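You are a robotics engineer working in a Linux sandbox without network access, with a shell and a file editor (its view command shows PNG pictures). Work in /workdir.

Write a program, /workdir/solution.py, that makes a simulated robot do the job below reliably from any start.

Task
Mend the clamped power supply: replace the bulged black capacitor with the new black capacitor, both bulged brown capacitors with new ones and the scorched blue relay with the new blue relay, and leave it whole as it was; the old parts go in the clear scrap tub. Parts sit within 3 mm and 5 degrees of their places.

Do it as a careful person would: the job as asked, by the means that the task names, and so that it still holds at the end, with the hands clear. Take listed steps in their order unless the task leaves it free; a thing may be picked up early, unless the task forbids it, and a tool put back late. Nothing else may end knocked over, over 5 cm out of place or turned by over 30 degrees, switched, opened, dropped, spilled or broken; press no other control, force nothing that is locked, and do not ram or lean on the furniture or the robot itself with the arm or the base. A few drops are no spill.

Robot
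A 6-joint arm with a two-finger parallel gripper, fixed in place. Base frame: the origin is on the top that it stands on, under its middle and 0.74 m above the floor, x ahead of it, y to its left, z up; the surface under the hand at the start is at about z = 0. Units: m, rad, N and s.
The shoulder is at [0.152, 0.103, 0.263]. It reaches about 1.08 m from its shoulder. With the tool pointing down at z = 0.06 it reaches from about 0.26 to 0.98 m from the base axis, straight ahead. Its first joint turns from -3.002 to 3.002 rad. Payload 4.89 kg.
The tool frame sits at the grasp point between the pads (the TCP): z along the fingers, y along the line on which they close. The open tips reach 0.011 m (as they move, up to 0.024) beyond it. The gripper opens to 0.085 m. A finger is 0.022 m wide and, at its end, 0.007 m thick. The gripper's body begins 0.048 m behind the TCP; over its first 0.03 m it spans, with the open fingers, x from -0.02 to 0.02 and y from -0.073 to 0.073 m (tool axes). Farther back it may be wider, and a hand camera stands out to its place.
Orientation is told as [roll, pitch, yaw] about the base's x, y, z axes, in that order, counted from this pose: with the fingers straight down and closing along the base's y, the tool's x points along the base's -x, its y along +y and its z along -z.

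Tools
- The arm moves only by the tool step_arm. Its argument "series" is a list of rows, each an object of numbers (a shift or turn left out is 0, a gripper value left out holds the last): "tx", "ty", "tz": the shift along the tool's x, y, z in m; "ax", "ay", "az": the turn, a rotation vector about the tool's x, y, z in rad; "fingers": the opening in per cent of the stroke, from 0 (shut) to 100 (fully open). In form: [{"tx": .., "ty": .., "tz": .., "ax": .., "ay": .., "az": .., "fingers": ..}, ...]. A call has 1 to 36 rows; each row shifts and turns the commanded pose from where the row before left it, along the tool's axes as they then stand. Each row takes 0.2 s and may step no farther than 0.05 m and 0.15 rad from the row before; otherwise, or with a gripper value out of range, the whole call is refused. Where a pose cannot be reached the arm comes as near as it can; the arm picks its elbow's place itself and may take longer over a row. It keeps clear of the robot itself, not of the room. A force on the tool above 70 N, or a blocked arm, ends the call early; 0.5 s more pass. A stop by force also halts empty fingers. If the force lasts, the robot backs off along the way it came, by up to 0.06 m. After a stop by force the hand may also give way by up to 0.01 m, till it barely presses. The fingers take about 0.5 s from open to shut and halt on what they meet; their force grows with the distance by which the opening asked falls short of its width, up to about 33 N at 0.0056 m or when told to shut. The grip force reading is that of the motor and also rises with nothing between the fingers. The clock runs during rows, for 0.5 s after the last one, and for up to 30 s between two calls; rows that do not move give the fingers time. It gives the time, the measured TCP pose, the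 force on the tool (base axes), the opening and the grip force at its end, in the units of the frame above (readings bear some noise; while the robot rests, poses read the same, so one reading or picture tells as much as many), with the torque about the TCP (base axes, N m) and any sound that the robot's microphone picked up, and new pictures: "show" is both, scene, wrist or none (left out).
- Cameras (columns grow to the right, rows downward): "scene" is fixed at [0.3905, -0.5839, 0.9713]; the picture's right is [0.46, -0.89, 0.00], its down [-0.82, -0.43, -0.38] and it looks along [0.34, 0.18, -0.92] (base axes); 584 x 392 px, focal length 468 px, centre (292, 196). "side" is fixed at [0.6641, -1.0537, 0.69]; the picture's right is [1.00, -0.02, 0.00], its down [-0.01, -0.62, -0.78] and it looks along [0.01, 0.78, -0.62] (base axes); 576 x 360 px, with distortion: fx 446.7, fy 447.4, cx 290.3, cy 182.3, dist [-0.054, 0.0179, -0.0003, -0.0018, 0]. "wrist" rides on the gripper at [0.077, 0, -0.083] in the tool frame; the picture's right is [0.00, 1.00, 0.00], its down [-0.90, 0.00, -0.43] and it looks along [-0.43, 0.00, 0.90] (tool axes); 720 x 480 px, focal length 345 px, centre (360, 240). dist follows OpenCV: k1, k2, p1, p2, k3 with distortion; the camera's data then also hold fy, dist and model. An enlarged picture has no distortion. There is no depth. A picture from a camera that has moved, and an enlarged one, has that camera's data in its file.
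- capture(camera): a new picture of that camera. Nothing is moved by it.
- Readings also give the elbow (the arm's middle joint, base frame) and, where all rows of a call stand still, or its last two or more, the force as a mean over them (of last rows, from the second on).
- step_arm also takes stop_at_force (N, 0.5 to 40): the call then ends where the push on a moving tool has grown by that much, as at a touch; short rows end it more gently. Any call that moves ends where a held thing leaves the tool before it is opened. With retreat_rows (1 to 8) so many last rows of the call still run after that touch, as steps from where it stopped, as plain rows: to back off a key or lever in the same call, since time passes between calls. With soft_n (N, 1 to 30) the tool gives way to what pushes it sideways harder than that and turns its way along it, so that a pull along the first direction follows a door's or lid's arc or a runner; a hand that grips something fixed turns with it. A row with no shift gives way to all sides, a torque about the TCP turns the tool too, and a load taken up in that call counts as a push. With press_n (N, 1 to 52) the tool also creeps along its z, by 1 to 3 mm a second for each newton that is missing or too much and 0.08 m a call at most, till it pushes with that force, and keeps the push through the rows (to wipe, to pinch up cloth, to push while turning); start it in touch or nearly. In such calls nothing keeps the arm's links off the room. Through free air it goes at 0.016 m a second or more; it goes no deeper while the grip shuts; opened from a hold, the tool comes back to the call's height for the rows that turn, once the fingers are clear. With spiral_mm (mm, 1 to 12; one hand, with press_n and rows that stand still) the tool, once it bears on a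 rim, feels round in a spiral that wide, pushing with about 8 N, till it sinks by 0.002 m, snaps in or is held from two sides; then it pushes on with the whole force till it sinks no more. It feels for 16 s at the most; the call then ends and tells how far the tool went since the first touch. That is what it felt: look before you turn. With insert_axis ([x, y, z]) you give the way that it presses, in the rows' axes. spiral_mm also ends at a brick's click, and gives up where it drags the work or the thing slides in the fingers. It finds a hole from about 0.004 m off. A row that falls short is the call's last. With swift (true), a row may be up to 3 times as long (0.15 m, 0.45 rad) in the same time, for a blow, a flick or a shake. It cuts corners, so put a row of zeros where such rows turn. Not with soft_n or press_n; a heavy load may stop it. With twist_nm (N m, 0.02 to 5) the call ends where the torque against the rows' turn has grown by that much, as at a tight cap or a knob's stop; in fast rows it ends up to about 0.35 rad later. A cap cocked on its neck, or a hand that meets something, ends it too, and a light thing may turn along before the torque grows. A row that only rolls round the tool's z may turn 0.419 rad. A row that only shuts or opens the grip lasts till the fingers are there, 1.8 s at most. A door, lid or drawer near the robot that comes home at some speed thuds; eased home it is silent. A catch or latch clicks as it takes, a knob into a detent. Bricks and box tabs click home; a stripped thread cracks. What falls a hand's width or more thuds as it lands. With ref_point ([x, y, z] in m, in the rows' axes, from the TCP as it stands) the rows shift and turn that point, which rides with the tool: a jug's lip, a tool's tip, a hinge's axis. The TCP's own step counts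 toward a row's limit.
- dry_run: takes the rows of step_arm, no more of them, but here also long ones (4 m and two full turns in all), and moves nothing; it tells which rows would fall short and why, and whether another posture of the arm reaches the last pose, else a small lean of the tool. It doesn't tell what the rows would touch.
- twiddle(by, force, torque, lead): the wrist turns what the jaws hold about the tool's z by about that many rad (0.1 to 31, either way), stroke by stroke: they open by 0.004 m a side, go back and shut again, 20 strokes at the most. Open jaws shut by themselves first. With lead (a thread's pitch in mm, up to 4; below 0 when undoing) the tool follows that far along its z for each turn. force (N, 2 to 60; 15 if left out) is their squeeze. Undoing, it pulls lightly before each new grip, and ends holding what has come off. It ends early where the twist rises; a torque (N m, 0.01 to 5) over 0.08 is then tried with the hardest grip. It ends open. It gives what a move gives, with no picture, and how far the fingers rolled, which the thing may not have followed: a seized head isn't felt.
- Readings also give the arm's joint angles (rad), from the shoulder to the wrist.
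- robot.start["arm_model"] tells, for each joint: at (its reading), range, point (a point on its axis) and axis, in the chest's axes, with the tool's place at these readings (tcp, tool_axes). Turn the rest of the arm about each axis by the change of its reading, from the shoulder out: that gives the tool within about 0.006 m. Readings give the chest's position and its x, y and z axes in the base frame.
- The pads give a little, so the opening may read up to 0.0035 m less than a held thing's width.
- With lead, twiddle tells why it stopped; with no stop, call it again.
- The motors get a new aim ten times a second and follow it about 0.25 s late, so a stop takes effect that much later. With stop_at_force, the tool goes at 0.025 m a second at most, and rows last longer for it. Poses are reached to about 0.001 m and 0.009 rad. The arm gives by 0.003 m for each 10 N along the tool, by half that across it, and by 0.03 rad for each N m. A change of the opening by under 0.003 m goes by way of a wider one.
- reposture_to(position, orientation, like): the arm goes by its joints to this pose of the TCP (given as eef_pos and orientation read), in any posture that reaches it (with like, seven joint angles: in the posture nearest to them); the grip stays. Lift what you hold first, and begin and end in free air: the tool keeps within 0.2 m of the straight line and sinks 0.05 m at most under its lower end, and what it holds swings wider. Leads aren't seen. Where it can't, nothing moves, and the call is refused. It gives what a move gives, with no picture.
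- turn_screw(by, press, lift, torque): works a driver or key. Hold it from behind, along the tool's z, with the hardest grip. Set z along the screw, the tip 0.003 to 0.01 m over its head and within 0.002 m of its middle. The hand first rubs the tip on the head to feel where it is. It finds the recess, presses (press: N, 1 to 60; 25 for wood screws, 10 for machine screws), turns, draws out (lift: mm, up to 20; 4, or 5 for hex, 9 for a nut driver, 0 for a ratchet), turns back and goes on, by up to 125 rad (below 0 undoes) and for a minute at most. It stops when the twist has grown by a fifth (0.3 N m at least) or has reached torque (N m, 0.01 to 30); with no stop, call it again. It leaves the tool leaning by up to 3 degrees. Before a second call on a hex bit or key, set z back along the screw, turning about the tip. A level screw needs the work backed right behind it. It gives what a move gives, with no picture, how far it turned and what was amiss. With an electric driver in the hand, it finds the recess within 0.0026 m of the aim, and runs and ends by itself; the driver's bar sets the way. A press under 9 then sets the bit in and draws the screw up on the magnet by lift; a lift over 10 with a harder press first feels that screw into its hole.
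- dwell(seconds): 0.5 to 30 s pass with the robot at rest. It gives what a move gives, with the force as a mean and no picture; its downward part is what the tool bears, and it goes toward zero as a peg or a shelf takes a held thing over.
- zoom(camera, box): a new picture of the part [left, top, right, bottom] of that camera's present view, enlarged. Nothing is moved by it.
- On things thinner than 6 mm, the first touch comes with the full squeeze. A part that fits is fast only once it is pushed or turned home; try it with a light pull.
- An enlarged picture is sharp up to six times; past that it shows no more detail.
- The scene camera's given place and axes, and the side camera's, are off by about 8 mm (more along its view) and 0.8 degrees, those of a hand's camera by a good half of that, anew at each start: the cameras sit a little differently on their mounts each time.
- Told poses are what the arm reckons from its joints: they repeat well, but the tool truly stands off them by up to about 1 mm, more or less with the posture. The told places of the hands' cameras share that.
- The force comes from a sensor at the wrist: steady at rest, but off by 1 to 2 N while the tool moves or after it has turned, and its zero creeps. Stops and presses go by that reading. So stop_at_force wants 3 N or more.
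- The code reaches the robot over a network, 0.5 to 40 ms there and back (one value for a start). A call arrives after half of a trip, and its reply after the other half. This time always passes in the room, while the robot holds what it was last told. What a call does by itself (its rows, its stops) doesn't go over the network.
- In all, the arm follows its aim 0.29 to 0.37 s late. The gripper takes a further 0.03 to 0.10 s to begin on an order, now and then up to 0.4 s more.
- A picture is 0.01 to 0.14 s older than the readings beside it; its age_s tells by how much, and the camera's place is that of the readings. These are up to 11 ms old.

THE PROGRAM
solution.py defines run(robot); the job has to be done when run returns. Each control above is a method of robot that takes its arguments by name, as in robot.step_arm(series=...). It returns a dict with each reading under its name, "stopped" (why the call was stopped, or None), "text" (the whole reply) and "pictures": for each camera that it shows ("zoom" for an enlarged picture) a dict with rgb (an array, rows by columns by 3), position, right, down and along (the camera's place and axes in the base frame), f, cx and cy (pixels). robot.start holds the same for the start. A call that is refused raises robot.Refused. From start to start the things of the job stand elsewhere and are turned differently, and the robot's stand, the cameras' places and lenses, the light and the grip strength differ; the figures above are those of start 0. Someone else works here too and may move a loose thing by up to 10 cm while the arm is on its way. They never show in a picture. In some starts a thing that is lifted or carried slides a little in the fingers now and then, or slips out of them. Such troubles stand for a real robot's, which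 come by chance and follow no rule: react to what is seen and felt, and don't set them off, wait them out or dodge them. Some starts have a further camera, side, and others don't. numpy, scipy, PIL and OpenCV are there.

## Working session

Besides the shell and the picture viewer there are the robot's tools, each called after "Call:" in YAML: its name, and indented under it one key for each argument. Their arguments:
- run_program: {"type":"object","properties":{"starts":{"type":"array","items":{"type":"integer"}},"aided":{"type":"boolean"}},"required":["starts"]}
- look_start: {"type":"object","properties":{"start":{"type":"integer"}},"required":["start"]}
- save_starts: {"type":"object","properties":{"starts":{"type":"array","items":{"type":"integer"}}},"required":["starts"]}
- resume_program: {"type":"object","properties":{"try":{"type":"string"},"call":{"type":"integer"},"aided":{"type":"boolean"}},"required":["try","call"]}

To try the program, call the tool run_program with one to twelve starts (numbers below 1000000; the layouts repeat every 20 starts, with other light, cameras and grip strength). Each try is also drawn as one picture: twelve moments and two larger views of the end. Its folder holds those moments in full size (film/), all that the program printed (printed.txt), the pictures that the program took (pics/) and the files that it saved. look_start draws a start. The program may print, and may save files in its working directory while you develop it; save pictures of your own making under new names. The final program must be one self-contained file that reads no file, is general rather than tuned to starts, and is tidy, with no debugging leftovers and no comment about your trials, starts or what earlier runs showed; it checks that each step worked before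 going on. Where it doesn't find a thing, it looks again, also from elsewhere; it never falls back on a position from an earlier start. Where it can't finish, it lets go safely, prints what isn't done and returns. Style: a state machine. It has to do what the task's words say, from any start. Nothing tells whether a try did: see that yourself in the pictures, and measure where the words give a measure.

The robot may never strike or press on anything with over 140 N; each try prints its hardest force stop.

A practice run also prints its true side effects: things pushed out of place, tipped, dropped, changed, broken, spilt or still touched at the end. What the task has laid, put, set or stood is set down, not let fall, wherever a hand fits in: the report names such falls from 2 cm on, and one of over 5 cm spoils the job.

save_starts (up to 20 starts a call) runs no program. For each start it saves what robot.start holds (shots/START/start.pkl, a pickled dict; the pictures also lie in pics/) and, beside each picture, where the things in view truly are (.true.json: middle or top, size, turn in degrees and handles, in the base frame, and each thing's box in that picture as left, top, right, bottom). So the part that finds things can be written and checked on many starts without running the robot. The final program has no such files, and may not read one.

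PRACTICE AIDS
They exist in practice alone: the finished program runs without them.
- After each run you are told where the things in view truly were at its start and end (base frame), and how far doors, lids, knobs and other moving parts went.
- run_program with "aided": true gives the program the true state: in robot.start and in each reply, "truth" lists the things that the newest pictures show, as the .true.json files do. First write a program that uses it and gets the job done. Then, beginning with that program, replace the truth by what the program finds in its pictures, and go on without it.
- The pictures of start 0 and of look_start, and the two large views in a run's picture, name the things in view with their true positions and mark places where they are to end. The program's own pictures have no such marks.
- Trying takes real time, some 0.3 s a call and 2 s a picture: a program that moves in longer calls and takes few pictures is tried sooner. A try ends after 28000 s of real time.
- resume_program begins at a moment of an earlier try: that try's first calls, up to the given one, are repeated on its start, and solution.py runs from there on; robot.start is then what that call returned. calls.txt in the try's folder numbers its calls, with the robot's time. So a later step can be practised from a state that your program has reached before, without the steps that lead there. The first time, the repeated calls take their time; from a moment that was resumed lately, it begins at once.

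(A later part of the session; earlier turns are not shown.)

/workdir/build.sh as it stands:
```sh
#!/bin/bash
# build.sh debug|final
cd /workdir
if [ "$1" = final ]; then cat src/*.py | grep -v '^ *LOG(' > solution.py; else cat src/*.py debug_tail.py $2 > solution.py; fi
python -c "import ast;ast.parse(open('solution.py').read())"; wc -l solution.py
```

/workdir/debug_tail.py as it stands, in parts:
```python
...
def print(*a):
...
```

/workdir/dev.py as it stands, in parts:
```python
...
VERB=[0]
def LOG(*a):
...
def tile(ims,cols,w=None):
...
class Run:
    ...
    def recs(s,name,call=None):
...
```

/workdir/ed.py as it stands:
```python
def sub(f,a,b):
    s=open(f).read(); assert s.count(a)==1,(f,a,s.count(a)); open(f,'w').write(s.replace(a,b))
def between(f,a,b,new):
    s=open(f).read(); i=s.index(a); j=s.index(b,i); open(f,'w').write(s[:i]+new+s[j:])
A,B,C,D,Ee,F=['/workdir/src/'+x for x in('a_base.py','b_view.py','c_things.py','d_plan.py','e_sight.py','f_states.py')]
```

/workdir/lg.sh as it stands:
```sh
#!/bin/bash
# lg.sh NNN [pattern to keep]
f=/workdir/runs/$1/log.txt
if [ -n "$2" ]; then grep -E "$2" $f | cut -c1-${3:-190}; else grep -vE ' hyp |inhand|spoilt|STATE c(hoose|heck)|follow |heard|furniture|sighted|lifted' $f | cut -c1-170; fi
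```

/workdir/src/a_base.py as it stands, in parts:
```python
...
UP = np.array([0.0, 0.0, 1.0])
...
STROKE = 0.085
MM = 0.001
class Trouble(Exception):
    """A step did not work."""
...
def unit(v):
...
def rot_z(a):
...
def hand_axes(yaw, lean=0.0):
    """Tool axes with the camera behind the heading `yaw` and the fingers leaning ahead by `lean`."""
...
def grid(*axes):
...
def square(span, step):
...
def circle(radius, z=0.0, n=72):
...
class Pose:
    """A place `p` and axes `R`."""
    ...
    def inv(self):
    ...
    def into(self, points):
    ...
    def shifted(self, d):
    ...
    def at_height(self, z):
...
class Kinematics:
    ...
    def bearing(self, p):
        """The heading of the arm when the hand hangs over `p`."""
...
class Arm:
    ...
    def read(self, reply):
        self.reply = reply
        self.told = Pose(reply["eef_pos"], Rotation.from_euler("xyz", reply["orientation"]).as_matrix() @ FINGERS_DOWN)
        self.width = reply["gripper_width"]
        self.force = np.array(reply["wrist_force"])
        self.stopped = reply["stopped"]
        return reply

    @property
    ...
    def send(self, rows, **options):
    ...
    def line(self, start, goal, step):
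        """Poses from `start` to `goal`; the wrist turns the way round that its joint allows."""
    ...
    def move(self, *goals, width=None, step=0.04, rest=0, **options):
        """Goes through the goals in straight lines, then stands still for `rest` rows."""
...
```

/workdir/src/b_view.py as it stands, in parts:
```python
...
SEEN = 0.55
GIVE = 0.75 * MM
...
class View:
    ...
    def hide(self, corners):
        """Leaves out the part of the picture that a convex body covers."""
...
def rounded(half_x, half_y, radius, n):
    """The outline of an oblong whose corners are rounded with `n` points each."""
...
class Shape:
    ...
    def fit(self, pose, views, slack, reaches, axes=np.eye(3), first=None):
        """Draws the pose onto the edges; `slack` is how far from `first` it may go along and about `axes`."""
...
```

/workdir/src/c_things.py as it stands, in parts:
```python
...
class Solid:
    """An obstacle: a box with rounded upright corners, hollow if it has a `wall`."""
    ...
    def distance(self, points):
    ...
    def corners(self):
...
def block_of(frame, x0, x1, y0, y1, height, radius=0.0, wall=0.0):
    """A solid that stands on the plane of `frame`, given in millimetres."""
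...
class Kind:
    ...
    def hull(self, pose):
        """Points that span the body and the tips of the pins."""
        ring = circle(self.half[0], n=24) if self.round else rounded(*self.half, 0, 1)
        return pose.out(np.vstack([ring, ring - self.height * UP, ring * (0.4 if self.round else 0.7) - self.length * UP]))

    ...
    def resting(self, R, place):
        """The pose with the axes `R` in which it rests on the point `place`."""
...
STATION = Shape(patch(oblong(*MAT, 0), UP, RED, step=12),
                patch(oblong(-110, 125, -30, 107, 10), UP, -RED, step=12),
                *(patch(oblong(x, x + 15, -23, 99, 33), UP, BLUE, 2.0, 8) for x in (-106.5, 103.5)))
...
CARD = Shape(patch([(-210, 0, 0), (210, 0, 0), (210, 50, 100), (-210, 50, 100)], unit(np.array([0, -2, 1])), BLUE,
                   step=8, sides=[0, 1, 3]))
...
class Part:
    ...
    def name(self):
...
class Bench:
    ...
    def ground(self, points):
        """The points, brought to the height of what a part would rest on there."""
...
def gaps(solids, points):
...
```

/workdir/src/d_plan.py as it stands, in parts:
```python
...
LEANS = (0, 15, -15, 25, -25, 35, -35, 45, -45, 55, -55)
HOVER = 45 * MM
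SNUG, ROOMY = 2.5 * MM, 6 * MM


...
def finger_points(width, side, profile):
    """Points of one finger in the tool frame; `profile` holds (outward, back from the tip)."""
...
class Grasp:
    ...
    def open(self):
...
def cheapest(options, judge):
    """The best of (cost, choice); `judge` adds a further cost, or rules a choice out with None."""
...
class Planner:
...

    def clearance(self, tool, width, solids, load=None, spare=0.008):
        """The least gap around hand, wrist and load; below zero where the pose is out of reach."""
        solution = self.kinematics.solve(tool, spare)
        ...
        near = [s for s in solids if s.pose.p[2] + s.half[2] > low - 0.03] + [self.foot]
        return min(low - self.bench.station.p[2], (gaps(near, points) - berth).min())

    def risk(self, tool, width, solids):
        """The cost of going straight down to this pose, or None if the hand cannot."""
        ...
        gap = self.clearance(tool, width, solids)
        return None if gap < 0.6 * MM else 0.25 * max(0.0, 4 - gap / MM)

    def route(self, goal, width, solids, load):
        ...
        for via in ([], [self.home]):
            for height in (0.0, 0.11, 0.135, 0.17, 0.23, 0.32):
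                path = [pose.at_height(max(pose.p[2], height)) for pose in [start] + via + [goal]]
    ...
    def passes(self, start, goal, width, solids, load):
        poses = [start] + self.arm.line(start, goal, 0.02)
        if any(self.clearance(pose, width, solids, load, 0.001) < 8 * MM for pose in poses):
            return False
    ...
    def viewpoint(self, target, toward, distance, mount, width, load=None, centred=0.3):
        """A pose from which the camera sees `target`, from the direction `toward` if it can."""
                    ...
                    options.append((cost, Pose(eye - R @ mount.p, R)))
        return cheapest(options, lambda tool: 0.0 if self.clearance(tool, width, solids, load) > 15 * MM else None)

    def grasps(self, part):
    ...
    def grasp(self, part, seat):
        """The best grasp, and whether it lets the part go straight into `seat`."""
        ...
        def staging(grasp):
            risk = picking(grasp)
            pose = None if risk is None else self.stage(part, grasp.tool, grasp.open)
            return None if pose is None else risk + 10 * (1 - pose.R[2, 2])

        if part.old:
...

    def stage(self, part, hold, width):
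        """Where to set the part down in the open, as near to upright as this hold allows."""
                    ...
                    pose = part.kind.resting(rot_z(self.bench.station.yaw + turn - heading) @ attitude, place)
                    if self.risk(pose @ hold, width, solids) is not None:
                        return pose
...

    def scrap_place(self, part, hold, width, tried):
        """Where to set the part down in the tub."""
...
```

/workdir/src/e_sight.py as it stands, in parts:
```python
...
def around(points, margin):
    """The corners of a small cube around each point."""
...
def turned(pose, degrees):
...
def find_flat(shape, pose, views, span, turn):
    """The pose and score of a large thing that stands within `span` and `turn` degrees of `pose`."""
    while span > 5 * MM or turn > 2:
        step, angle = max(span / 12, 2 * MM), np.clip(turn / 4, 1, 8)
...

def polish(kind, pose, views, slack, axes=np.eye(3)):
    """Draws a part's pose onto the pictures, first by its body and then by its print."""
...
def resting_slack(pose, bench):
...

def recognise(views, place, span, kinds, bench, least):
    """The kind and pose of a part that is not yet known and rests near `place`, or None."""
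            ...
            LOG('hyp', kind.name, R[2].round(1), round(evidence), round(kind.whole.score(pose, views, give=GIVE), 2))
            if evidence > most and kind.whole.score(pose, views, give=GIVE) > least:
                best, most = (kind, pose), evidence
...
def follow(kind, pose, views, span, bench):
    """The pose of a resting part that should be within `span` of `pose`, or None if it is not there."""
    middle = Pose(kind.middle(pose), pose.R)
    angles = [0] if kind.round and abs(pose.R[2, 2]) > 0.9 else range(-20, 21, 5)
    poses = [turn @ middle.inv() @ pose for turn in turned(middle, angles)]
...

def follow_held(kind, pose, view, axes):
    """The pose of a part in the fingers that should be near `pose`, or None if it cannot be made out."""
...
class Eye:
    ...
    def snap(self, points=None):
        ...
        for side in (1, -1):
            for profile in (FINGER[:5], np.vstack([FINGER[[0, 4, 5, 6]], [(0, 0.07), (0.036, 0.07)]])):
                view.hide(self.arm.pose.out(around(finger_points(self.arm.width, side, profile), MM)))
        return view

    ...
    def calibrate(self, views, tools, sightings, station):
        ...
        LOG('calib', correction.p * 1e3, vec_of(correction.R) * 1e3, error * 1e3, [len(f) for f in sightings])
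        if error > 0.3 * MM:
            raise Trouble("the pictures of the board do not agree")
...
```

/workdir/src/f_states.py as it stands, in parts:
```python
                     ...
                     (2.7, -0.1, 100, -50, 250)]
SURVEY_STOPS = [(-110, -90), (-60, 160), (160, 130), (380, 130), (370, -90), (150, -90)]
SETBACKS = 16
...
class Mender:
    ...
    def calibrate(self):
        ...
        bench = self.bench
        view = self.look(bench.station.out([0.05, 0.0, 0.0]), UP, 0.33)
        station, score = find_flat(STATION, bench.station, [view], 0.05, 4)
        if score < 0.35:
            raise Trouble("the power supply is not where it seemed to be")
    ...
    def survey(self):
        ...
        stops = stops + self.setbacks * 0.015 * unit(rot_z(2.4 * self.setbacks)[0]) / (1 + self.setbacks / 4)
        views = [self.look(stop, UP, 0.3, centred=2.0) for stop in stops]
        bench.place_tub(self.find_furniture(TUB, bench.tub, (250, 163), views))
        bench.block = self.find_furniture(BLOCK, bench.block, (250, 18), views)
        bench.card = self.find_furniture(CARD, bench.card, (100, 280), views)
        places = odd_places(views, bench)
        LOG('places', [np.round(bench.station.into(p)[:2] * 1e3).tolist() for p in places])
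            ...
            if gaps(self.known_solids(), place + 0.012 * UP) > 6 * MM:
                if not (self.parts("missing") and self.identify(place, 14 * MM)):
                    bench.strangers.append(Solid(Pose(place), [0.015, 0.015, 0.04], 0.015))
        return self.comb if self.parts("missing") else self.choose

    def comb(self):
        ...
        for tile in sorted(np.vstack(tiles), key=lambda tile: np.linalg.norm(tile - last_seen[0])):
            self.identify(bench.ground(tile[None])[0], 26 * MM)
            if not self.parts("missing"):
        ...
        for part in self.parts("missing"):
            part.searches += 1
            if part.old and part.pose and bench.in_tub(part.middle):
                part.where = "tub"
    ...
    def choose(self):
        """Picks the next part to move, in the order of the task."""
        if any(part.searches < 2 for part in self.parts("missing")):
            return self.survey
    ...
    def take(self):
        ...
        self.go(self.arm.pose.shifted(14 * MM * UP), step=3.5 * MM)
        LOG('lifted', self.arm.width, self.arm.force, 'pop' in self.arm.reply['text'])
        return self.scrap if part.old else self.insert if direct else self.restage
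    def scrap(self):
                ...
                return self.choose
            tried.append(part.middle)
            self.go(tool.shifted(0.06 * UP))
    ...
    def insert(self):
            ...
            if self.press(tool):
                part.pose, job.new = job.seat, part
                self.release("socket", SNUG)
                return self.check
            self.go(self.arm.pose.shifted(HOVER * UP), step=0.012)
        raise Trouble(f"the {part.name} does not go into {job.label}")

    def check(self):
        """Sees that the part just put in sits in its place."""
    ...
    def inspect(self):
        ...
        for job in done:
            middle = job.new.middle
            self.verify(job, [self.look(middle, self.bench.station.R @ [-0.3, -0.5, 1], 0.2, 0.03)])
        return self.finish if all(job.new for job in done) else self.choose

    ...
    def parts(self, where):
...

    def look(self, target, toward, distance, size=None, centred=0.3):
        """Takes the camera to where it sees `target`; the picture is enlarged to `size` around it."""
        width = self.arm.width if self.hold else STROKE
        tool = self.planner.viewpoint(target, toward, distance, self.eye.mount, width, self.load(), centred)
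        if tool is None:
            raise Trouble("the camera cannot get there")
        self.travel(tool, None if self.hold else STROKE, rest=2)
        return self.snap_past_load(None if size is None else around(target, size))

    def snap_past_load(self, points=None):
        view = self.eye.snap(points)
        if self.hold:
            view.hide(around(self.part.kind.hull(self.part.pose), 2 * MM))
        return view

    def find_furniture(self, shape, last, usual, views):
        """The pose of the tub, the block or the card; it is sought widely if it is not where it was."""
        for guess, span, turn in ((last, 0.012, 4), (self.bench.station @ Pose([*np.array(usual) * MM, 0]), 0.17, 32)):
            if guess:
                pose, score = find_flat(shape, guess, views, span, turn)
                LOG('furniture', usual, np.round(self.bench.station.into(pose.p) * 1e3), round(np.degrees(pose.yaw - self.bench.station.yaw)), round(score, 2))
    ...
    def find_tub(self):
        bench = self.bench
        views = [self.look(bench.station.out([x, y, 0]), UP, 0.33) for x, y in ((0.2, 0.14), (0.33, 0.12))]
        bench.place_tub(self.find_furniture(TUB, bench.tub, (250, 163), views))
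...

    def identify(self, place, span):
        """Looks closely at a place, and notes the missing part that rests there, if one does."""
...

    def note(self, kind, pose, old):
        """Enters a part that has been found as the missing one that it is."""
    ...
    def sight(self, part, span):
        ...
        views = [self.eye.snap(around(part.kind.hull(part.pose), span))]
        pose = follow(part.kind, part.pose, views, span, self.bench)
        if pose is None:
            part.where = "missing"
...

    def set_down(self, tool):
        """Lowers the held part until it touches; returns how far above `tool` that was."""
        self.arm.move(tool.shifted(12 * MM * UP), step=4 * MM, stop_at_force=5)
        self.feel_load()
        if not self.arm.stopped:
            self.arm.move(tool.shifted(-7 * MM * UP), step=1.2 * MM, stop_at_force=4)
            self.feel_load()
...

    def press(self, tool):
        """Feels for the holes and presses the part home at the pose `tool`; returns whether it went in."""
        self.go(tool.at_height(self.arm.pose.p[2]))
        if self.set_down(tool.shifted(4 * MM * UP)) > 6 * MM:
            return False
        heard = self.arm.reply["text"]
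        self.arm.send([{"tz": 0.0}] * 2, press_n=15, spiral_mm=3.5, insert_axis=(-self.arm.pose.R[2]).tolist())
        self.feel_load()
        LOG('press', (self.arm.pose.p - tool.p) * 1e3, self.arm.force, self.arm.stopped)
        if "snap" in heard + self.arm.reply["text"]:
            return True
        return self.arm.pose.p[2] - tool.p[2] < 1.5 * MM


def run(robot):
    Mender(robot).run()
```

View /workdir/pics/a.png

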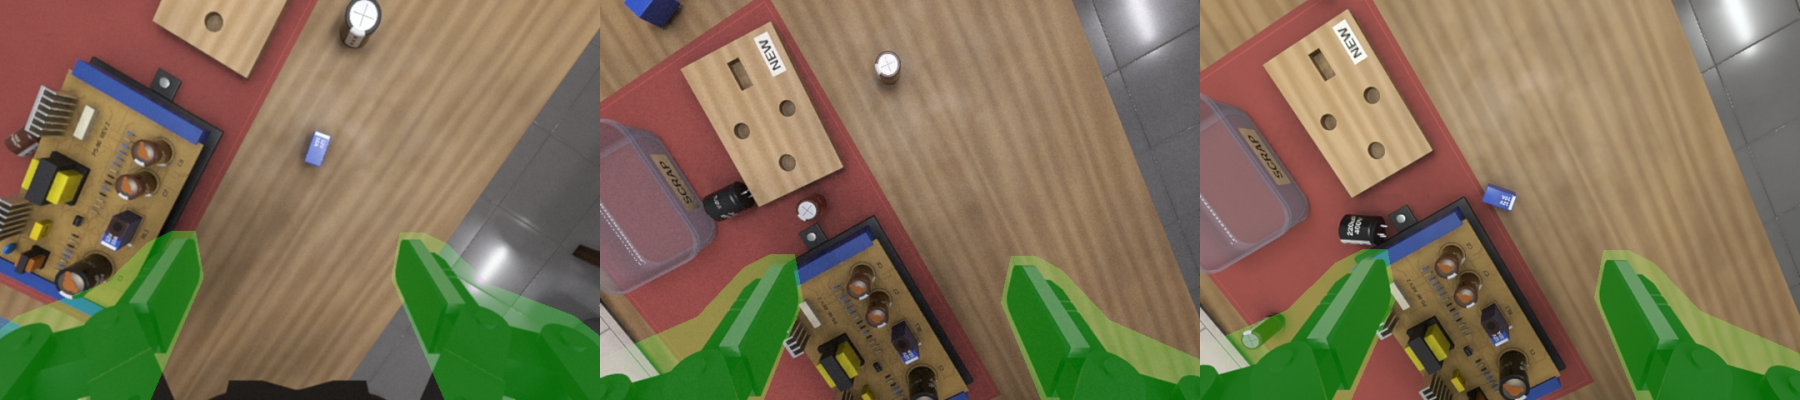

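```bash
cd /workdir && ./lg.sh 011_start3 . 220 | tail -22; python t10.py 011_start3 183 192 2>&1 | head -9 | cut -c1-200; python - <<'E'
import pickle
d=pickle.load(open('/workdir/runs/011_start3/data.pkl','rb'))
for i in (186,187,188): print(d['calls'][i][0],d['calls'][i][2]['text'].replace('\n',' | ')[:900])
E
```

```text
[321s c178 p53] centre [0.18 0.23 0.02]
[324s c181 p53] lifted 0.016 [-0.2  0.1 -0.9] False
[324s c181 p53] STATE insert new blue relay
[327s c183 p54]   inhand [0.25 0.01 0.02] [-0.01 -0.02  0.01] 0.91 0.84
[327s c183 p54]   inhand [0.34 0.   0.06] [-0.   0.3 -0. ] 0.93 0.89
[327s c183 p54]   inhand [-1.13  0.03  2.26] [-0.01  1.11  0.  ] 0.81 0.78
[327s c183 p54] held [ 0.3 -0.4 86.5] ax[0.002, -0.0, 1.0] yaw-0.2 TRUE new  d[ 1.  -1.6  0.1] dyaw-0.1 tilt0
[327s c183 p54] socket [-0.26  0.18 -0.  ] 0.96 65.27095875992461
[334s c186 p54] heard ['heard: snap']
[334s c186 p54] set down [-0.    0.08 -3.62] [ 0.6 -0.1 -2.5] True
[352s c187 p54] press [-0.1  -0.92 -1.12] [22.2 16.8 12.3] None
[356s c189 p54] heard ['heard: pop']
[356s c189 p54] PRINT insert: the hand fell short
[356s c189 p54] STATE recover new blue relay
[358s c191 p54] STATE choose new blue relay
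[358s c191 p54] STATE inspect new blue relay
[360s c193 p55] verify C1 [-0.37  0.07  0.83] [ 0.26 -0.11  0.08] 0.9
[362s c195 p56] verify C7 [ 0.05 -0.06  0.65] [0.22 0.09 0.25] 0.83
[364s c197 p57] verify C8 [-0.01 -0.06  0.74] [0.25 0.21 0.01] 0.82
[366s c199 p58] verify RL1 [0.3  0.4  1.01] [-0.16  0.11 -0.02] 0.98
[366s c199 p58] STATE finish new blue relay
[368s c200 p58] PRINT The power supply is mended.
184 1 cmd [0.   0.82 0.  ] [-1.85 -1.29  3.96] err [-0.5   0.28 -0.3 ] [ 1.85  1.29 -3.96]  
185 8 cmd [  0.5   -0.28 -28.18] [-1.85 -1.29  3.96] err [-0.2  -0.22  0.38] [-6.63 -0.16  5.03]  5
186 17 cmd [  0.2    0.22 -19.38] [ 6.63  0.16 -5.03] err [-0.    0.08  3.38] [-0.98  1.28  5.04] S 4
187 2 cmd [0. 0. 0.] [0. 0. 0.] err [-0.1 -1.  -1.5] [36.97 -9.13 24.68]  
188 1 cmd [0. 0. 0.] [0. 0. 0.] err [0.2 0.2 0. ] [-3.75  6.24  0.14]  
189 6 cmd [ 0.  0. 45.] [0. 0. 0.] err [-6.8 -3.2 -5.5] [-8.79  8.16  7.25]  
190 1 cmd [0. 0. 0.] [0. 0. 0.] err [0. 0. 0.] [ 0.74 -0.67  8.98]  
191 1 cmd [ 0.    0.   12.49] [0. 0. 0.] err [ 0.2  -0.1   0.11] [-1.34 -1.48  0.  ]  
192 6 cmd [-72.1  -24.8   16.73] [ 46.36  67.68 -46.12] err [ 0.1   0.2  -0.13] [-0.7   2.11 -0.88]  
step_arm time_s: 351.8 | eef_pos: [0.4516, -0.1803, 0.0581] | orientation: [0.031, 0.019, -0.752] | wrist_force: [22.2, 16.8, 12.3] | mean force: [0.75, 0.03, 7.22] | ft_torque: [0.25, -0.04, -0.57] | gripper_width: 0.0167 | grasp_force: 27.7 | joint angles: [-0.766, 0.365, 0.0, 2.356, 2.702, 1.539, -0.014] | elbow: [0.174, -0.1, 0.66] | joints allow a turn about the tool's z of: [2.967, -2.967] | the tool went since the first touch: [-0.0002, -0.0008, -0.0012] | chest position: [0.0001, -0.0002, 0.263] | chest axes: [[1.0, 0.0, 0.0002], [0.0, 1.0, -0.0001], [-0.0002, 0.0001, 1.0]]
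step_arm time_s: 353.7 | eef_pos: [0.4518, -0.1801, 0.0581] | orientation: [0.024, 0.021, -0.752] | wrist_force: [0.0, -0.2, -0.9] | mean force: [0.25, 0.03, -0.55] | ft_torque: [0.03, 0.0, -0.03] | gripper_width: 0.0213 | grasp_force: 0.0 | joint angles: [-0.761, 0.367, 0.0, 2.353, 2.697, 1.546, -0.009] | elbow: [0.175, -0.1, 0.6601] | joints allow a turn about the tool's z of: [2.967, -2.967] | chest position: [0.0001, -0.0002, 0.263] | chest axes: [[1.0, 0.0, 0.0], [0.0, 1.0, 0.0], [0.0, 0.0, 1.0]]
step_arm time_s: 355.6 | eef_pos: [0.445, -0.1833, 0.0976] | orientation: [0.012, 0.021, -0.745] | wrist_force: [-0.1, 0.3, -0.8] | mean force: [-0.32, 0.3, -0.64] | ft_torque: [-0.05, -0.03, -0.05] | gripper_width: 0.0213 | grasp_force: 0.1 | joint angles: [-0.771, 0.244, 0.0, 2.344, 2.567, 1.559, -0.026] | elbow: [0.1389, -0.0669, 0.675] | joints allow a turn about the tool's z of: [2.967, -2.967] | chest position: [0.0001, -0.0002, 0.263] | chest axes: [[1.0, 0.0, 0.0], [0.0, 1.0, 0.0], [0.0, 0.0, 1.0]] | heard: pop
```

```bash
cd /workdir && python - <<'E'
from ed import *
# ---- masks
sub(Ee,'''[(0, 0.07), (0.036, 0.07)]])):
                view.hide(self.arm.pose.out(around(finger_points(self.arm.width, side, profile), MM)))
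''','''[(-0.02, 0.062), (0.036, 0.07)]])):
                view.hide(self.arm.pose.out(around(finger_points(self.arm.width, side, profile), MM)))
        view.hide(self.arm.pose.out(grid([-24, 24], [-75, 75], [-44, -60]) * MM))
''')
sub(Ee,'''def polish(kind''','''def hide_foreground(view, place, solids):
    """Masks the low things nearby that stand between the camera and `place`."""
    step = MM * unit(view.pose.p - place)
    for solid in solids:
        whole = Solid(solid.pose, solid.half, solid.radius)
        if 0 < whole.distance(place + step) < whole.distance(place) < 0.05 and solid.corners()[:, 2].max() < 0.075:
            view.hide(solid.corners())


def polish(kind''')
# ---- follow
between(Ee,'    middle = Pose(kind.middle(pose), pose.R)\n    angles','def follow_held','''    near = kind.whole.search([pose], square(2 * MM, 0.4 * MM), views, 0.4 * MM)
    near = kind.whole.fit(near, views, [MM, MM, 0.3 * MM, 0.01, 0.01, 0.03], [0.6 * MM, 0.4 * MM])
    middle = Pose(kind.middle(pose), pose.R)
    angles = [0] if kind.round and abs(pose.R[2, 2]) > 0.9 else range(-20, 21, 5)
    poses = [turn @ middle.inv() @ pose for turn in turned(middle, angles)]
    moved = kind.body.search(poses, square(span, 1.5 * MM), views, 1.2 * MM)
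    moved = polish(kind, moved, views, resting_slack(moved, bench))
    stayed, went = (kind.whole.score(option, views) for option in (near, moved))
    LOG('follow', kind.name, round(stayed, 2), round(went, 2))
    if went > max(SEEN, stayed + 0.03):
        return moved
    return near if stayed > 0.42 else None


''')
sub(Ee,'if error > 0.3 * MM:','if error > 0.5 * MM:')
# ---- planner
sub(D,'''    def clearance(self, tool, width, solids, load=None, spare=0.008):
        """The least gap around hand, wrist and load; below zero where the pose is out of reach."""''',
'''    def clearance(self, tool, width, solids, load=None, spare=0.008, floor=0.0):
        """The least gap around hand, wrist and load; below zero where the pose is out of reach."""''')
sub(D,'return min(low - self.bench.station.p[2], (gaps','return min(low - floor - self.bench.station.p[2], (gaps')
sub(D,'self.clearance(pose, width, solids, load, 0.001) < 8 * MM','self.clearance(pose, width, solids, load, 0.001, LITTER) < 8 * MM')
sub(D,'(0.0, 0.11, 0.135, 0.17, 0.23, 0.32)','(0.0, 0.09, 0.11, 0.135, 0.17, 0.23, 0.32)')
sub(D,'''        return cheapest(options, lambda tool: 0.0 if self.clearance(tool, width, solids, load) > 15 * MM else None)
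''','''
        def judge(tool):
            return 0.0 if self.clearance(tool, width, solids, load, floor=LITTER) > 15 * MM else None

        return cheapest(options, judge)
''')
sub(D,'HOVER = 45 * MM\n','HOVER = 45 * MM\nLITTER = 36 * MM  # what may lie about unseen is no taller than this and the usual gap\n')
sub(D,'''            pose = None if risk is None else self.stage(part, grasp.tool, grasp.open)
            return None if pose is None else risk + 10 * (1 - pose.R[2, 2])
''','''            pose = None if risk is None else self.stage(part, grasp.tool, grasp.open, 3 * MM)
            if pose is None:
                return None
            return risk + 10 * (1 - pose.R[2, 2]) + 4 * (1 + (pose @ grasp.tool).R[2, 2])
''')
sub(D,'''    def risk(self, tool, width, solids):''','''    def risk(self, tool, width, solids, least=0.6 * MM):''')
sub(D,'return None if gap < 0.6 * MM else','return None if gap < least else')
sub(D,'def stage(self, part, hold, width):','def stage(self, part, hold, width, least=0.6 * MM):')
sub(D,'if self.risk(pose @ hold, width, solids) is not None:','if self.risk(pose @ hold, width, solids, least) is not None:')
s=open(D).read(); i=s.index('    def scrap_place(')
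open(D,'w').write(s[:i]+'''    def scrap_place(self, part, hold, width, avoid):
        """Where to set the part down in the tub: far away, so that the near side stays free for the rest."""
        bench, kind = self.bench, part.kind
        solids, inside = bench.solids(without=part), block_of(bench.tub, -64, 64, -49, 49, 200, 16)
        taken = [other.kind.solid(other.pose) for other in bench.parts if other.where == "tub"] + avoid
        spots = bench.tub.out(grid(np.arange(-48, 49, 6), np.arange(-33, 34, 6), [4]) * MM) - bench.tub.p
        options = []
        for turn, lean in itertools.product(np.arange(-2, 3) * np.pi / 4, (0.0, 0.25, 0.5)):
            pose = kind.resting(hand_axes(bench.tub.yaw + turn, lean) @ hold.R.T, bench.tub.p)
            outlines = kind.hull(pose) + spots[:, None]
            room = np.minimum(gaps(taken, outlines), 0.01).min(1) if taken else np.full(len(spots), 0.01)
            fits = (inside.distance(outlines + 0.02 * UP).max(1) < -5 * MM) & (room > 4 * MM)
            span = np.linalg.norm((bench.tub.p + spots - self.kinematics.foot)[:, :2], axis=1)
            costs = 0.05 * abs(turn) + 10 * lean - 10 * span - 40 * room
            options += [(cost, pose.shifted(spot)) for cost, spot in zip(costs[fits], spots[fits])]
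        return cheapest(options, lambda pose: self.risk(pose @ hold, width + 2 * MM, solids))
''')
sub(C,'''        ring = circle(self.half[0], n=24) if self.round else rounded(*self.half, 0, 1)
''','''        ring = circle(self.half[0], n=24) if self.round else grid([-1, 0, 1], [-1, 0, 1], [0]) * [*self.half, 0]
''')
# ---- states
sub(F,'''        bench.card = self.find_furniture(CARD, bench.card, (100, 280), views)
''','''        card = bench.card or self.find_furniture(CARD, None, (100, 300), views, 0.085)
        bench.card = card if card and bench.station.into(card.p)[1] > 0.22 else None
''')
sub(F,'def find_furniture(self, shape, last, usual, views):','def find_furniture(self, shape, last, usual, views, span=0.17):')
sub(F,'for guess, span, turn in ((last, 0.012, 4), (self.bench.station @ Pose([*np.array(usual) * MM, 0]), 0.17, 32)):',
 'for guess, reach, turn in ((last, 0.012, 4), (self.bench.station @ Pose([*np.array(usual) * MM, 0]), span, 32)):')
sub(F,'pose, score = find_flat(shape, guess, views, span, turn)','pose, score = find_flat(shape, guess, views, reach, turn)')
sub(F,'SURVEY_STOPS = [(-110, -90), (-60, 160), (160, 130), (380, 130), (370, -90), (150, -90)]','SURVEY_STOPS = [(-110, -110), (-60, 160), (160, 130), (380, 130), (370, -110), (150, -110)]')
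sub(F,'''self.identify(place, 14 * MM)):
                    bench.strangers.append(Solid(Pose(place), [0.015, 0.015, 0.04], 0.015))
        return self.comb if self.parts("missing") else self.choose
''','''self.identify(place, 14 * MM, 0.48)):
                    bench.strangers.append(Solid(Pose(place), [0.015, 0.015, 0.04], 0.015))
        for part in self.parts("missing"):
            part.searches += 1
        return self.comb if any(part.searches in (2, 4) for part in self.parts("missing")) else self.choose
''')
sub(F,'self.identify(bench.ground(tile[None])[0], 26 * MM)','self.identify(bench.ground(tile[None])[0], 26 * MM, SEEN)')
sub(F,'''            part.searches += 1
            if part.old and part.pose''','''            if part.old and part.pose''')
sub(F,'part.searches < 2 for','part.searches < 4 for')
between(F,'    def identify(self','    def note(self','''    def identify(self, place, span, least):
        """Looks closely at a place, and notes the missing part that rests there, if one does."""
        bench, middle, size = self.bench, place + 0.018 * UP, span + 0.025
        kinds = list(dict.fromkeys(part.kind for part in self.parts("missing")))
        side = rot_z(self.arm.kinematics.bearing(place))[:, 1]
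        side = side * np.sign(side @ (self.arm.pose.p - place) + 1e-9)
        views = self.look_twice(middle, 0.35 * side, size)
        found = recognise(views, place, span, kinds, bench) if views else None
        if found and found[1].R[2, 2] < 0.9:
            kind, pose = found
            along = pose.R[:, 2] if abs(pose.R[2, 2]) < 0.9 else np.cross(side, UP)
            views += self.look_twice(kind.middle(pose), 0.9 * along, 0.035)
            found = recognise(views, bench.ground(kind.middle(pose)[None])[0], 6 * MM, kinds, bench)
        if not found or found[0].whole.score(found[1], views, give=GIVE) < least:
            return False
        return self.note(*found, spoilt(*found, views))

''')
sub(Ee,'def recognise(views, place, span, kinds, bench, least):','def recognise(views, place, span, kinds, bench):')
sub(Ee,'''            if evidence > most and kind.whole.score(pose, views, give=GIVE) > least:''','''            if evidence > most:''')
between(F,'    def look(self','    def snap_past_load','''    def look(self, target, toward, distance, size=None, centred=0.3):
        """Takes the camera to where it sees `target`; the picture is enlarged to `size` around it."""
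        width = self.arm.width if self.hold else STROKE
        tool = self.planner.viewpoint(target, toward, distance, self.eye.mount, width, self.load(), centred)
        if tool is None:
            return []
        self.travel(tool, None if self.hold else STROKE, rest=2)
        return [self.snap_past_load(None if size is None else around(target, size))]

    def look_twice(self, target, slant, size):
        """Close views of `target` from two opposite sides."""
        views = self.look(target, UP + slant, 0.2, size) + self.look(target, UP - slant, 0.2, size)
        for view in views:
            hide_foreground(view, target, self.bench.solids())
        return views

''')
sub(F,'''        view = self.look(bench.station.out([0.05, 0.0, 0.0]), UP, 0.33)
        station, score = find_flat(STATION, bench.station, [view], 0.05, 4)
''','''        views = self.look(bench.station.out([0.05, 0.0, 0.0]), UP, 0.33)
        station, score = find_flat(STATION, bench.station, views, 0.05, 4)
''')
sub(Ee,'''    while span > 5 * MM or turn > 2:''','''    if not views:
        return pose, 0.0
    while span > 5 * MM or turn > 2:''')
sub(F,'views = [self.look(stop, UP, 0.3, centred=2.0) for stop in stops]','views = [view for stop in stops for view in self.look(stop, UP, 0.3, centred=2.0)]')
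sub(F,'''views = [self.look(bench.station.out([x, y, 0]), UP, 0.33) for x, y in ((0.2, 0.14), (0.33, 0.12))]''',
'''views = [view for stop in ([0.2, 0.14, 0], [0.33, 0.12, 0]) for view in self.look(bench.station.out(stop), UP, 0.33)]''')
sub(F,'''            middle = job.new.middle
            self.verify(job, [self.look(middle, self.bench.station.R @ [-0.3, -0.5, 1], 0.2, 0.03)])
''','''            for view in self.look(job.new.middle, self.bench.station.R @ [-0.3, -0.5, 1], 0.2, 0.03):
                self.verify(job, [view])
''')
sub(F,'''        pose = follow(part.kind, part.pose, views, span, self.bench)
''','''        hide_foreground(views[0], part.middle, self.bench.solids(without=part))
        pose = follow(part.kind, part.pose, views, span, self.bench)
''')
sub(F,'tried.append(part.middle)','tried.append(Solid(Pose(part.middle), [3 * MM, 3 * MM, 0.1]))')
sub(F,'''                part.pose, job.new = job.seat, part
                self.release("socket", SNUG)
                return self.check
''','''                part.pose, job.new = job.seat, part
                self.release("socket", SNUG)
                if "pop" in self.arm.sounds:
                    job.new, part.where = None, "loose"
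                    raise Trouble(f"the {part.name} came loose again")
                return self.check
''')
sub(A,'''        self.stopped = reply["stopped"]
''','''        self.stopped = reply["stopped"]
        self.sounds = " ".join(line for line in reply["text"].splitlines() if line.startswith("heard"))
''')
sub(A,'''        self.reply = reply
''','')
sub(F,"'pop' in self.arm.reply['text']","self.arm.sounds")
between(F,'    def press(self','def run(robot)','''    def press(self, tool):
        """Feels for the holes and presses the part home at the pose `tool`; returns whether it went in."""
        arm = self.arm
        self.go(tool.at_height(arm.pose.p[2]))
        height = self.set_down(tool.shifted(5 * MM * UP), 2 * MM) + 5 * MM
        if height > 10 * MM:
            return False
        clicked = "snap" in arm.sounds
        search = {} if clicked else {"spiral_mm": 3.5}
        arm.send([{"tz": 0.0}] * 3, press_n=15, insert_axis=(-arm.pose.R[2]).tolist(), **search)
        self.feel_load()
        LOG('press', (arm.pose.p - tool.p) * 1e3, arm.force, arm.sounds, bool(arm.stopped))
        home = clicked or "snap" in arm.sounds or arm.pose.p[2] - tool.p[2] < 1.5 * MM and arm.stopped
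        if np.linalg.norm(arm.force) > 5:
            arm.send([{"tz": 0.0}] * 5, soft_n=2)
            LOG('eased', (arm.pose.p - tool.p) * 1e3, arm.force, arm.sounds)
        return home and "pop" not in arm.sounds


''')
sub(F,'''    def set_down(self, tool):
        """Lowers the held part until it touches; returns how far above `tool` that was."""
        self.arm.move(tool.shifted(12 * MM * UP), step=4 * MM, stop_at_force=5)''','''    def set_down(self, tool, beyond=9 * MM):
        """Lowers the held part until it touches; returns how far above `tool` that was."""
        self.arm.move(tool.shifted(8 * MM * UP), step=4 * MM, stop_at_force=5)''')
sub(F,'self.arm.move(tool.shifted(-7 * MM * UP), step=1.2 * MM, stop_at_force=4)','self.arm.move(tool.shifted(-beyond * UP), step=1.2 * MM, stop_at_force=4)')
E
./build.sh debug; cat t9.py; cat > t15.py <<'E'
from dev import *
for run in ('011_start7','011_start10','011_start14'):
  R=Run(run); VERB[0]=0
  for c,a,r in R.recs('follow'):
    k,p,V,span,b=a
    hide_foreground(V[0],k.middle(p),[s for s in b.solids() if s.distance(k.middle(p))>0])
    q=follow(*a)
    if r is None or q is None: print(run,c,k.name,q and (round(k.whole.score(q,V),2),(q.p-p.p)*1e3))
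  out=[]
  for c,a,r in R.recs('recognise'):
    V,place,span,kinds,b,_=a
    for v in V: hide_foreground(v,place+0.018*UP,b.solids())
    q=recognise(*a[:5])
    if q: out.append(f"{c}:{q[0].name[:3]}{len(V)}@{np.round(b.station.into(q[0].middle(q[1]))[:2]*1e3).astype(int).tolist()}={q[0].whole.score(q[1],V,give=GIVE):.2f}")
  print(run,' '.join(out))
E
time python t15.py
```

```text
1748 solution.py
from dev import *
K={'black':BLACK_CAP,'brown':BROWN_CAP,'blue':RELAY}
class R0:
    def __init__(s,st): s.start=st
def truth_bench(s):
    T={}
    for f in glob.glob(f'shots/{s}/pics/*.true.json'):
        for t in json.load(open(f))['things']: T[(t['name'],tuple(t.get('centre',t.get('top'))))]=t
    T=list(T.values()); rel=[t for t in T if t['name']=='scorched blue relay'][0]
    S=level(*rel['centre'][:2],0,np.radians(rel['yaw'])); B=Bench(S)
    t=[t for t in T if t['name']=='tub'][0]; B.tub=level(*t['top'][:2],0,np.radians(t['yaw'])); B.block=S@level(.25,.018,0,0); B.card=S@level(.1,.265,0,0)
    B.parts=[Part(k,True,'socket',B.seat(k,x,y)) for _,k,x,y in SOCKETS]
    for t in T:
        if t['name'].startswith('new') and 'block' not in t['name']:
            k=K[t['name'].split()[1]]; R=rot_z(np.radians(t['yaw']))
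            if t['tilt']: R=R@rot_y(-np.pi/2)
            P=k.resting(R,np.r_[t['centre'][:2],0]); 
            if t['tilt']: P=P.shifted(R[:,2]*0.003)
            B.parts.append(Part(k,False,'loose',P))
    return B
if __name__=='__main__':
  for s in [int(a) for a in sys.argv[1:]] or range(20):
    B=truth_bench(s); arm=Arm(R0(pickle.load(open(f'shots/{s}/start.pkl','rb')))); P=Planner(arm,B)
    out=f'{s}: '
    new=sorted([p for p in B.parts if not p.old],key=lambda p:[BLACK_CAP,BROWN_CAP,RELAY].index(p.kind))
    for (n,k,x,y),old,part in zip(SOCKETS,B.parts,new):
        t0=time.time(); seat=B.seat(k,x,y)
        g,_=P.grasp(old,seat); sp=P.scrap_place(old,g.tool,g.width+2*SNUG,[])
        if sp is None: out+=' NOSCRAP'
        else: old.pose=sp; old.where='tub'; out+=f' [{np.round(B.tub.into(old.middle)[:2]*1e3)} {np.degrees(np.arccos(min(1,sp.R[2,2]))):.0f}]'
        for it in range(4):
            g,d=P.grasp(part,seat)
            if g is None: out+=f' {n} NONE'; break
            gap=P.clearance(part.pose@g.tool,g.open,B.solids(part))
            if d and it==0 and g.lean==0 and gap>0.004 and g.width<0.031 and g.tool.R[1,1]>0.99: out+=f' {n} ok'; break
            out+=f' {n} {"D" if d else "R"}(w{g.width*1e3:.0f} lean{np.degrees(g.lean):.0f} yaw{np.degrees(wrap((part.pose@g.tool).yaw-B.station.yaw)):.0f} gap{gap*1e3:.1f})'
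            if d: break
            part.pose=P.stage(part,g.tool,g.open); out+=f'->up{part.pose.R[2,2]:.0f}'
        part.pose=seat; part.where='socket'; out+=f' {time.time()-t0:.0f}s'
    print(out,flush=True)
011_start7 63 black capacitor (0.58, array([0.2657, 0.2025, 0.0249]))
011_start7 90 black capacitor (0.57, array([ 0.3203, -0.0761,  0.0143]))
011_start7 117 black capacitor (0.73, array([ 0.1315,  0.0119, -0.0052]))
011_start7 184 black capacitor (0.55, array([0.0029, 0.0073, 0.0023]))
011_start7 211 black capacitor (0.55, array([-0.0342,  0.0959,  0.0072]))
011_start7 234 black capacitor (0.58, array([ 0.4273,  0.0985, -0.0029]))
011_start7 288 black capacitor (0.74, array([-0.0009, -0.0144,  0.005 ]))
011_start7 346 black capacitor (0.59, array([ 0.4573,  0.0741, -0.0022]))
011_start7 369 black capacitor (0.56, array([ 0.3766, -0.0345,  0.0083]))
011_start7 34:bla2@[145, 74]=0.61 38:bla4@[146, 74]=0.67 42:blu2@[106, -65]=0.90 46:bro2@[359, -23]=0.87 50:bro2@[105, 230]=0.77 88:bla4@[145, 75]=0.64 115:bla4@[146, 75]=0.64 134:bla2@[145, 75]=0.63 138:bla4@[145, 75]=0.63 182:bro2@[105, 230]=0.76 205:bla2@[144, 76]=0.47 209:bla4@[146, 75]=0.65 232:bla4@[146, 75]=0.66 274:bro2@[105, 230]=0.75 282:bla2@[145, 75]=0.59 286:bla4@[146, 75]=0.66 306:bla2@[145, 74]=0.49 310:bla4@[145, 74]=0.64 344:bro2@[105, 230]=0.78 363:bla2@[145, 75]=0.45 367:bla4@[146, 75]=0.66 386:bla2@[145, 75]=0.48
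011_start10 417 brown capacitor (0.55, array([ 1.5495, -0.7447,  0.0501]))
011_start10 441 brown capacitor (0.54, array([ 1.6433, -0.7003,  0.08  ]))
011_start10 464 brown capacitor (0.52, array([ 2.1033, -1.3092,  0.0713]))
011_start10 488 brown capacitor (0.52, array([ 2.0624, -0.9349,  0.0653]))
011_start10 511 brown capacitor (0.52, array([ 1.5143, -0.7007,  0.0367]))
011_start10 54:blu2@[155, -120]=0.92 58:bla2@[266, -97]=0.43 62:bro2@[406, 37]=0.85 102:bro2@[293, 9]=0.43 110:bro2@[113, -11]=0.43 142:bro2@[68, 99]=0.50 167:bro2@[72, 87]=0.40 179:bla2@[12, 63]=0.54 195:bro2@[-34, 79]=0.42 240:bla2@[271, -170]=0.71 244:bla4@[271, -171]=0.59 283:bro2@[22, 128]=0.54 287:bro4@[22, 128]=0.58 436:bro2@[406, 37]=0.85 459:bro2@[406, 37]=0.84 483:bro2@[406, 37]=0.86 506:bro2@[406, 37]=0.84 530:bro2@[406, 37]=0.85 705:blu2@[5, -105]=0.52 709:blu4@[4, -105]=0.71
011_start14 91:bla2@[209, 85]=0.55 96:bla4@[209, 85]=0.59 100:blu2@[386, 36]=0.92 104:bro2@[236, -116]=0.89 108:bro2@[163, 13]=0.78 136:bla2@[169, -6]=0.48 168:bla2@[66, 95]=0.44 201:bla2@[12, 64]=0.53 205:bla2@[11, 76]=0.41 261:bla2@[209, 85]=0.61 265:bla4@[209, 85]=0.53 281:bla2@[209, 85]=0.62 285:bla4@[209, 85]=0.55 313:bla2@[168, -6]=0.48 340:bla2@[209, 85]=0.55 344:bla4@[209, 85]=0.60 368:bla2@[209, 85]=0.56 372:bla4@[209, 85]=0.60 400:bla2@[168, -8]=0.49 464:bla2@[12, 64]=0.55 496:bla2@[-99, -14]=0.45
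real	2m12.018s
user	2m10.617s
sys	0m0.468s
```

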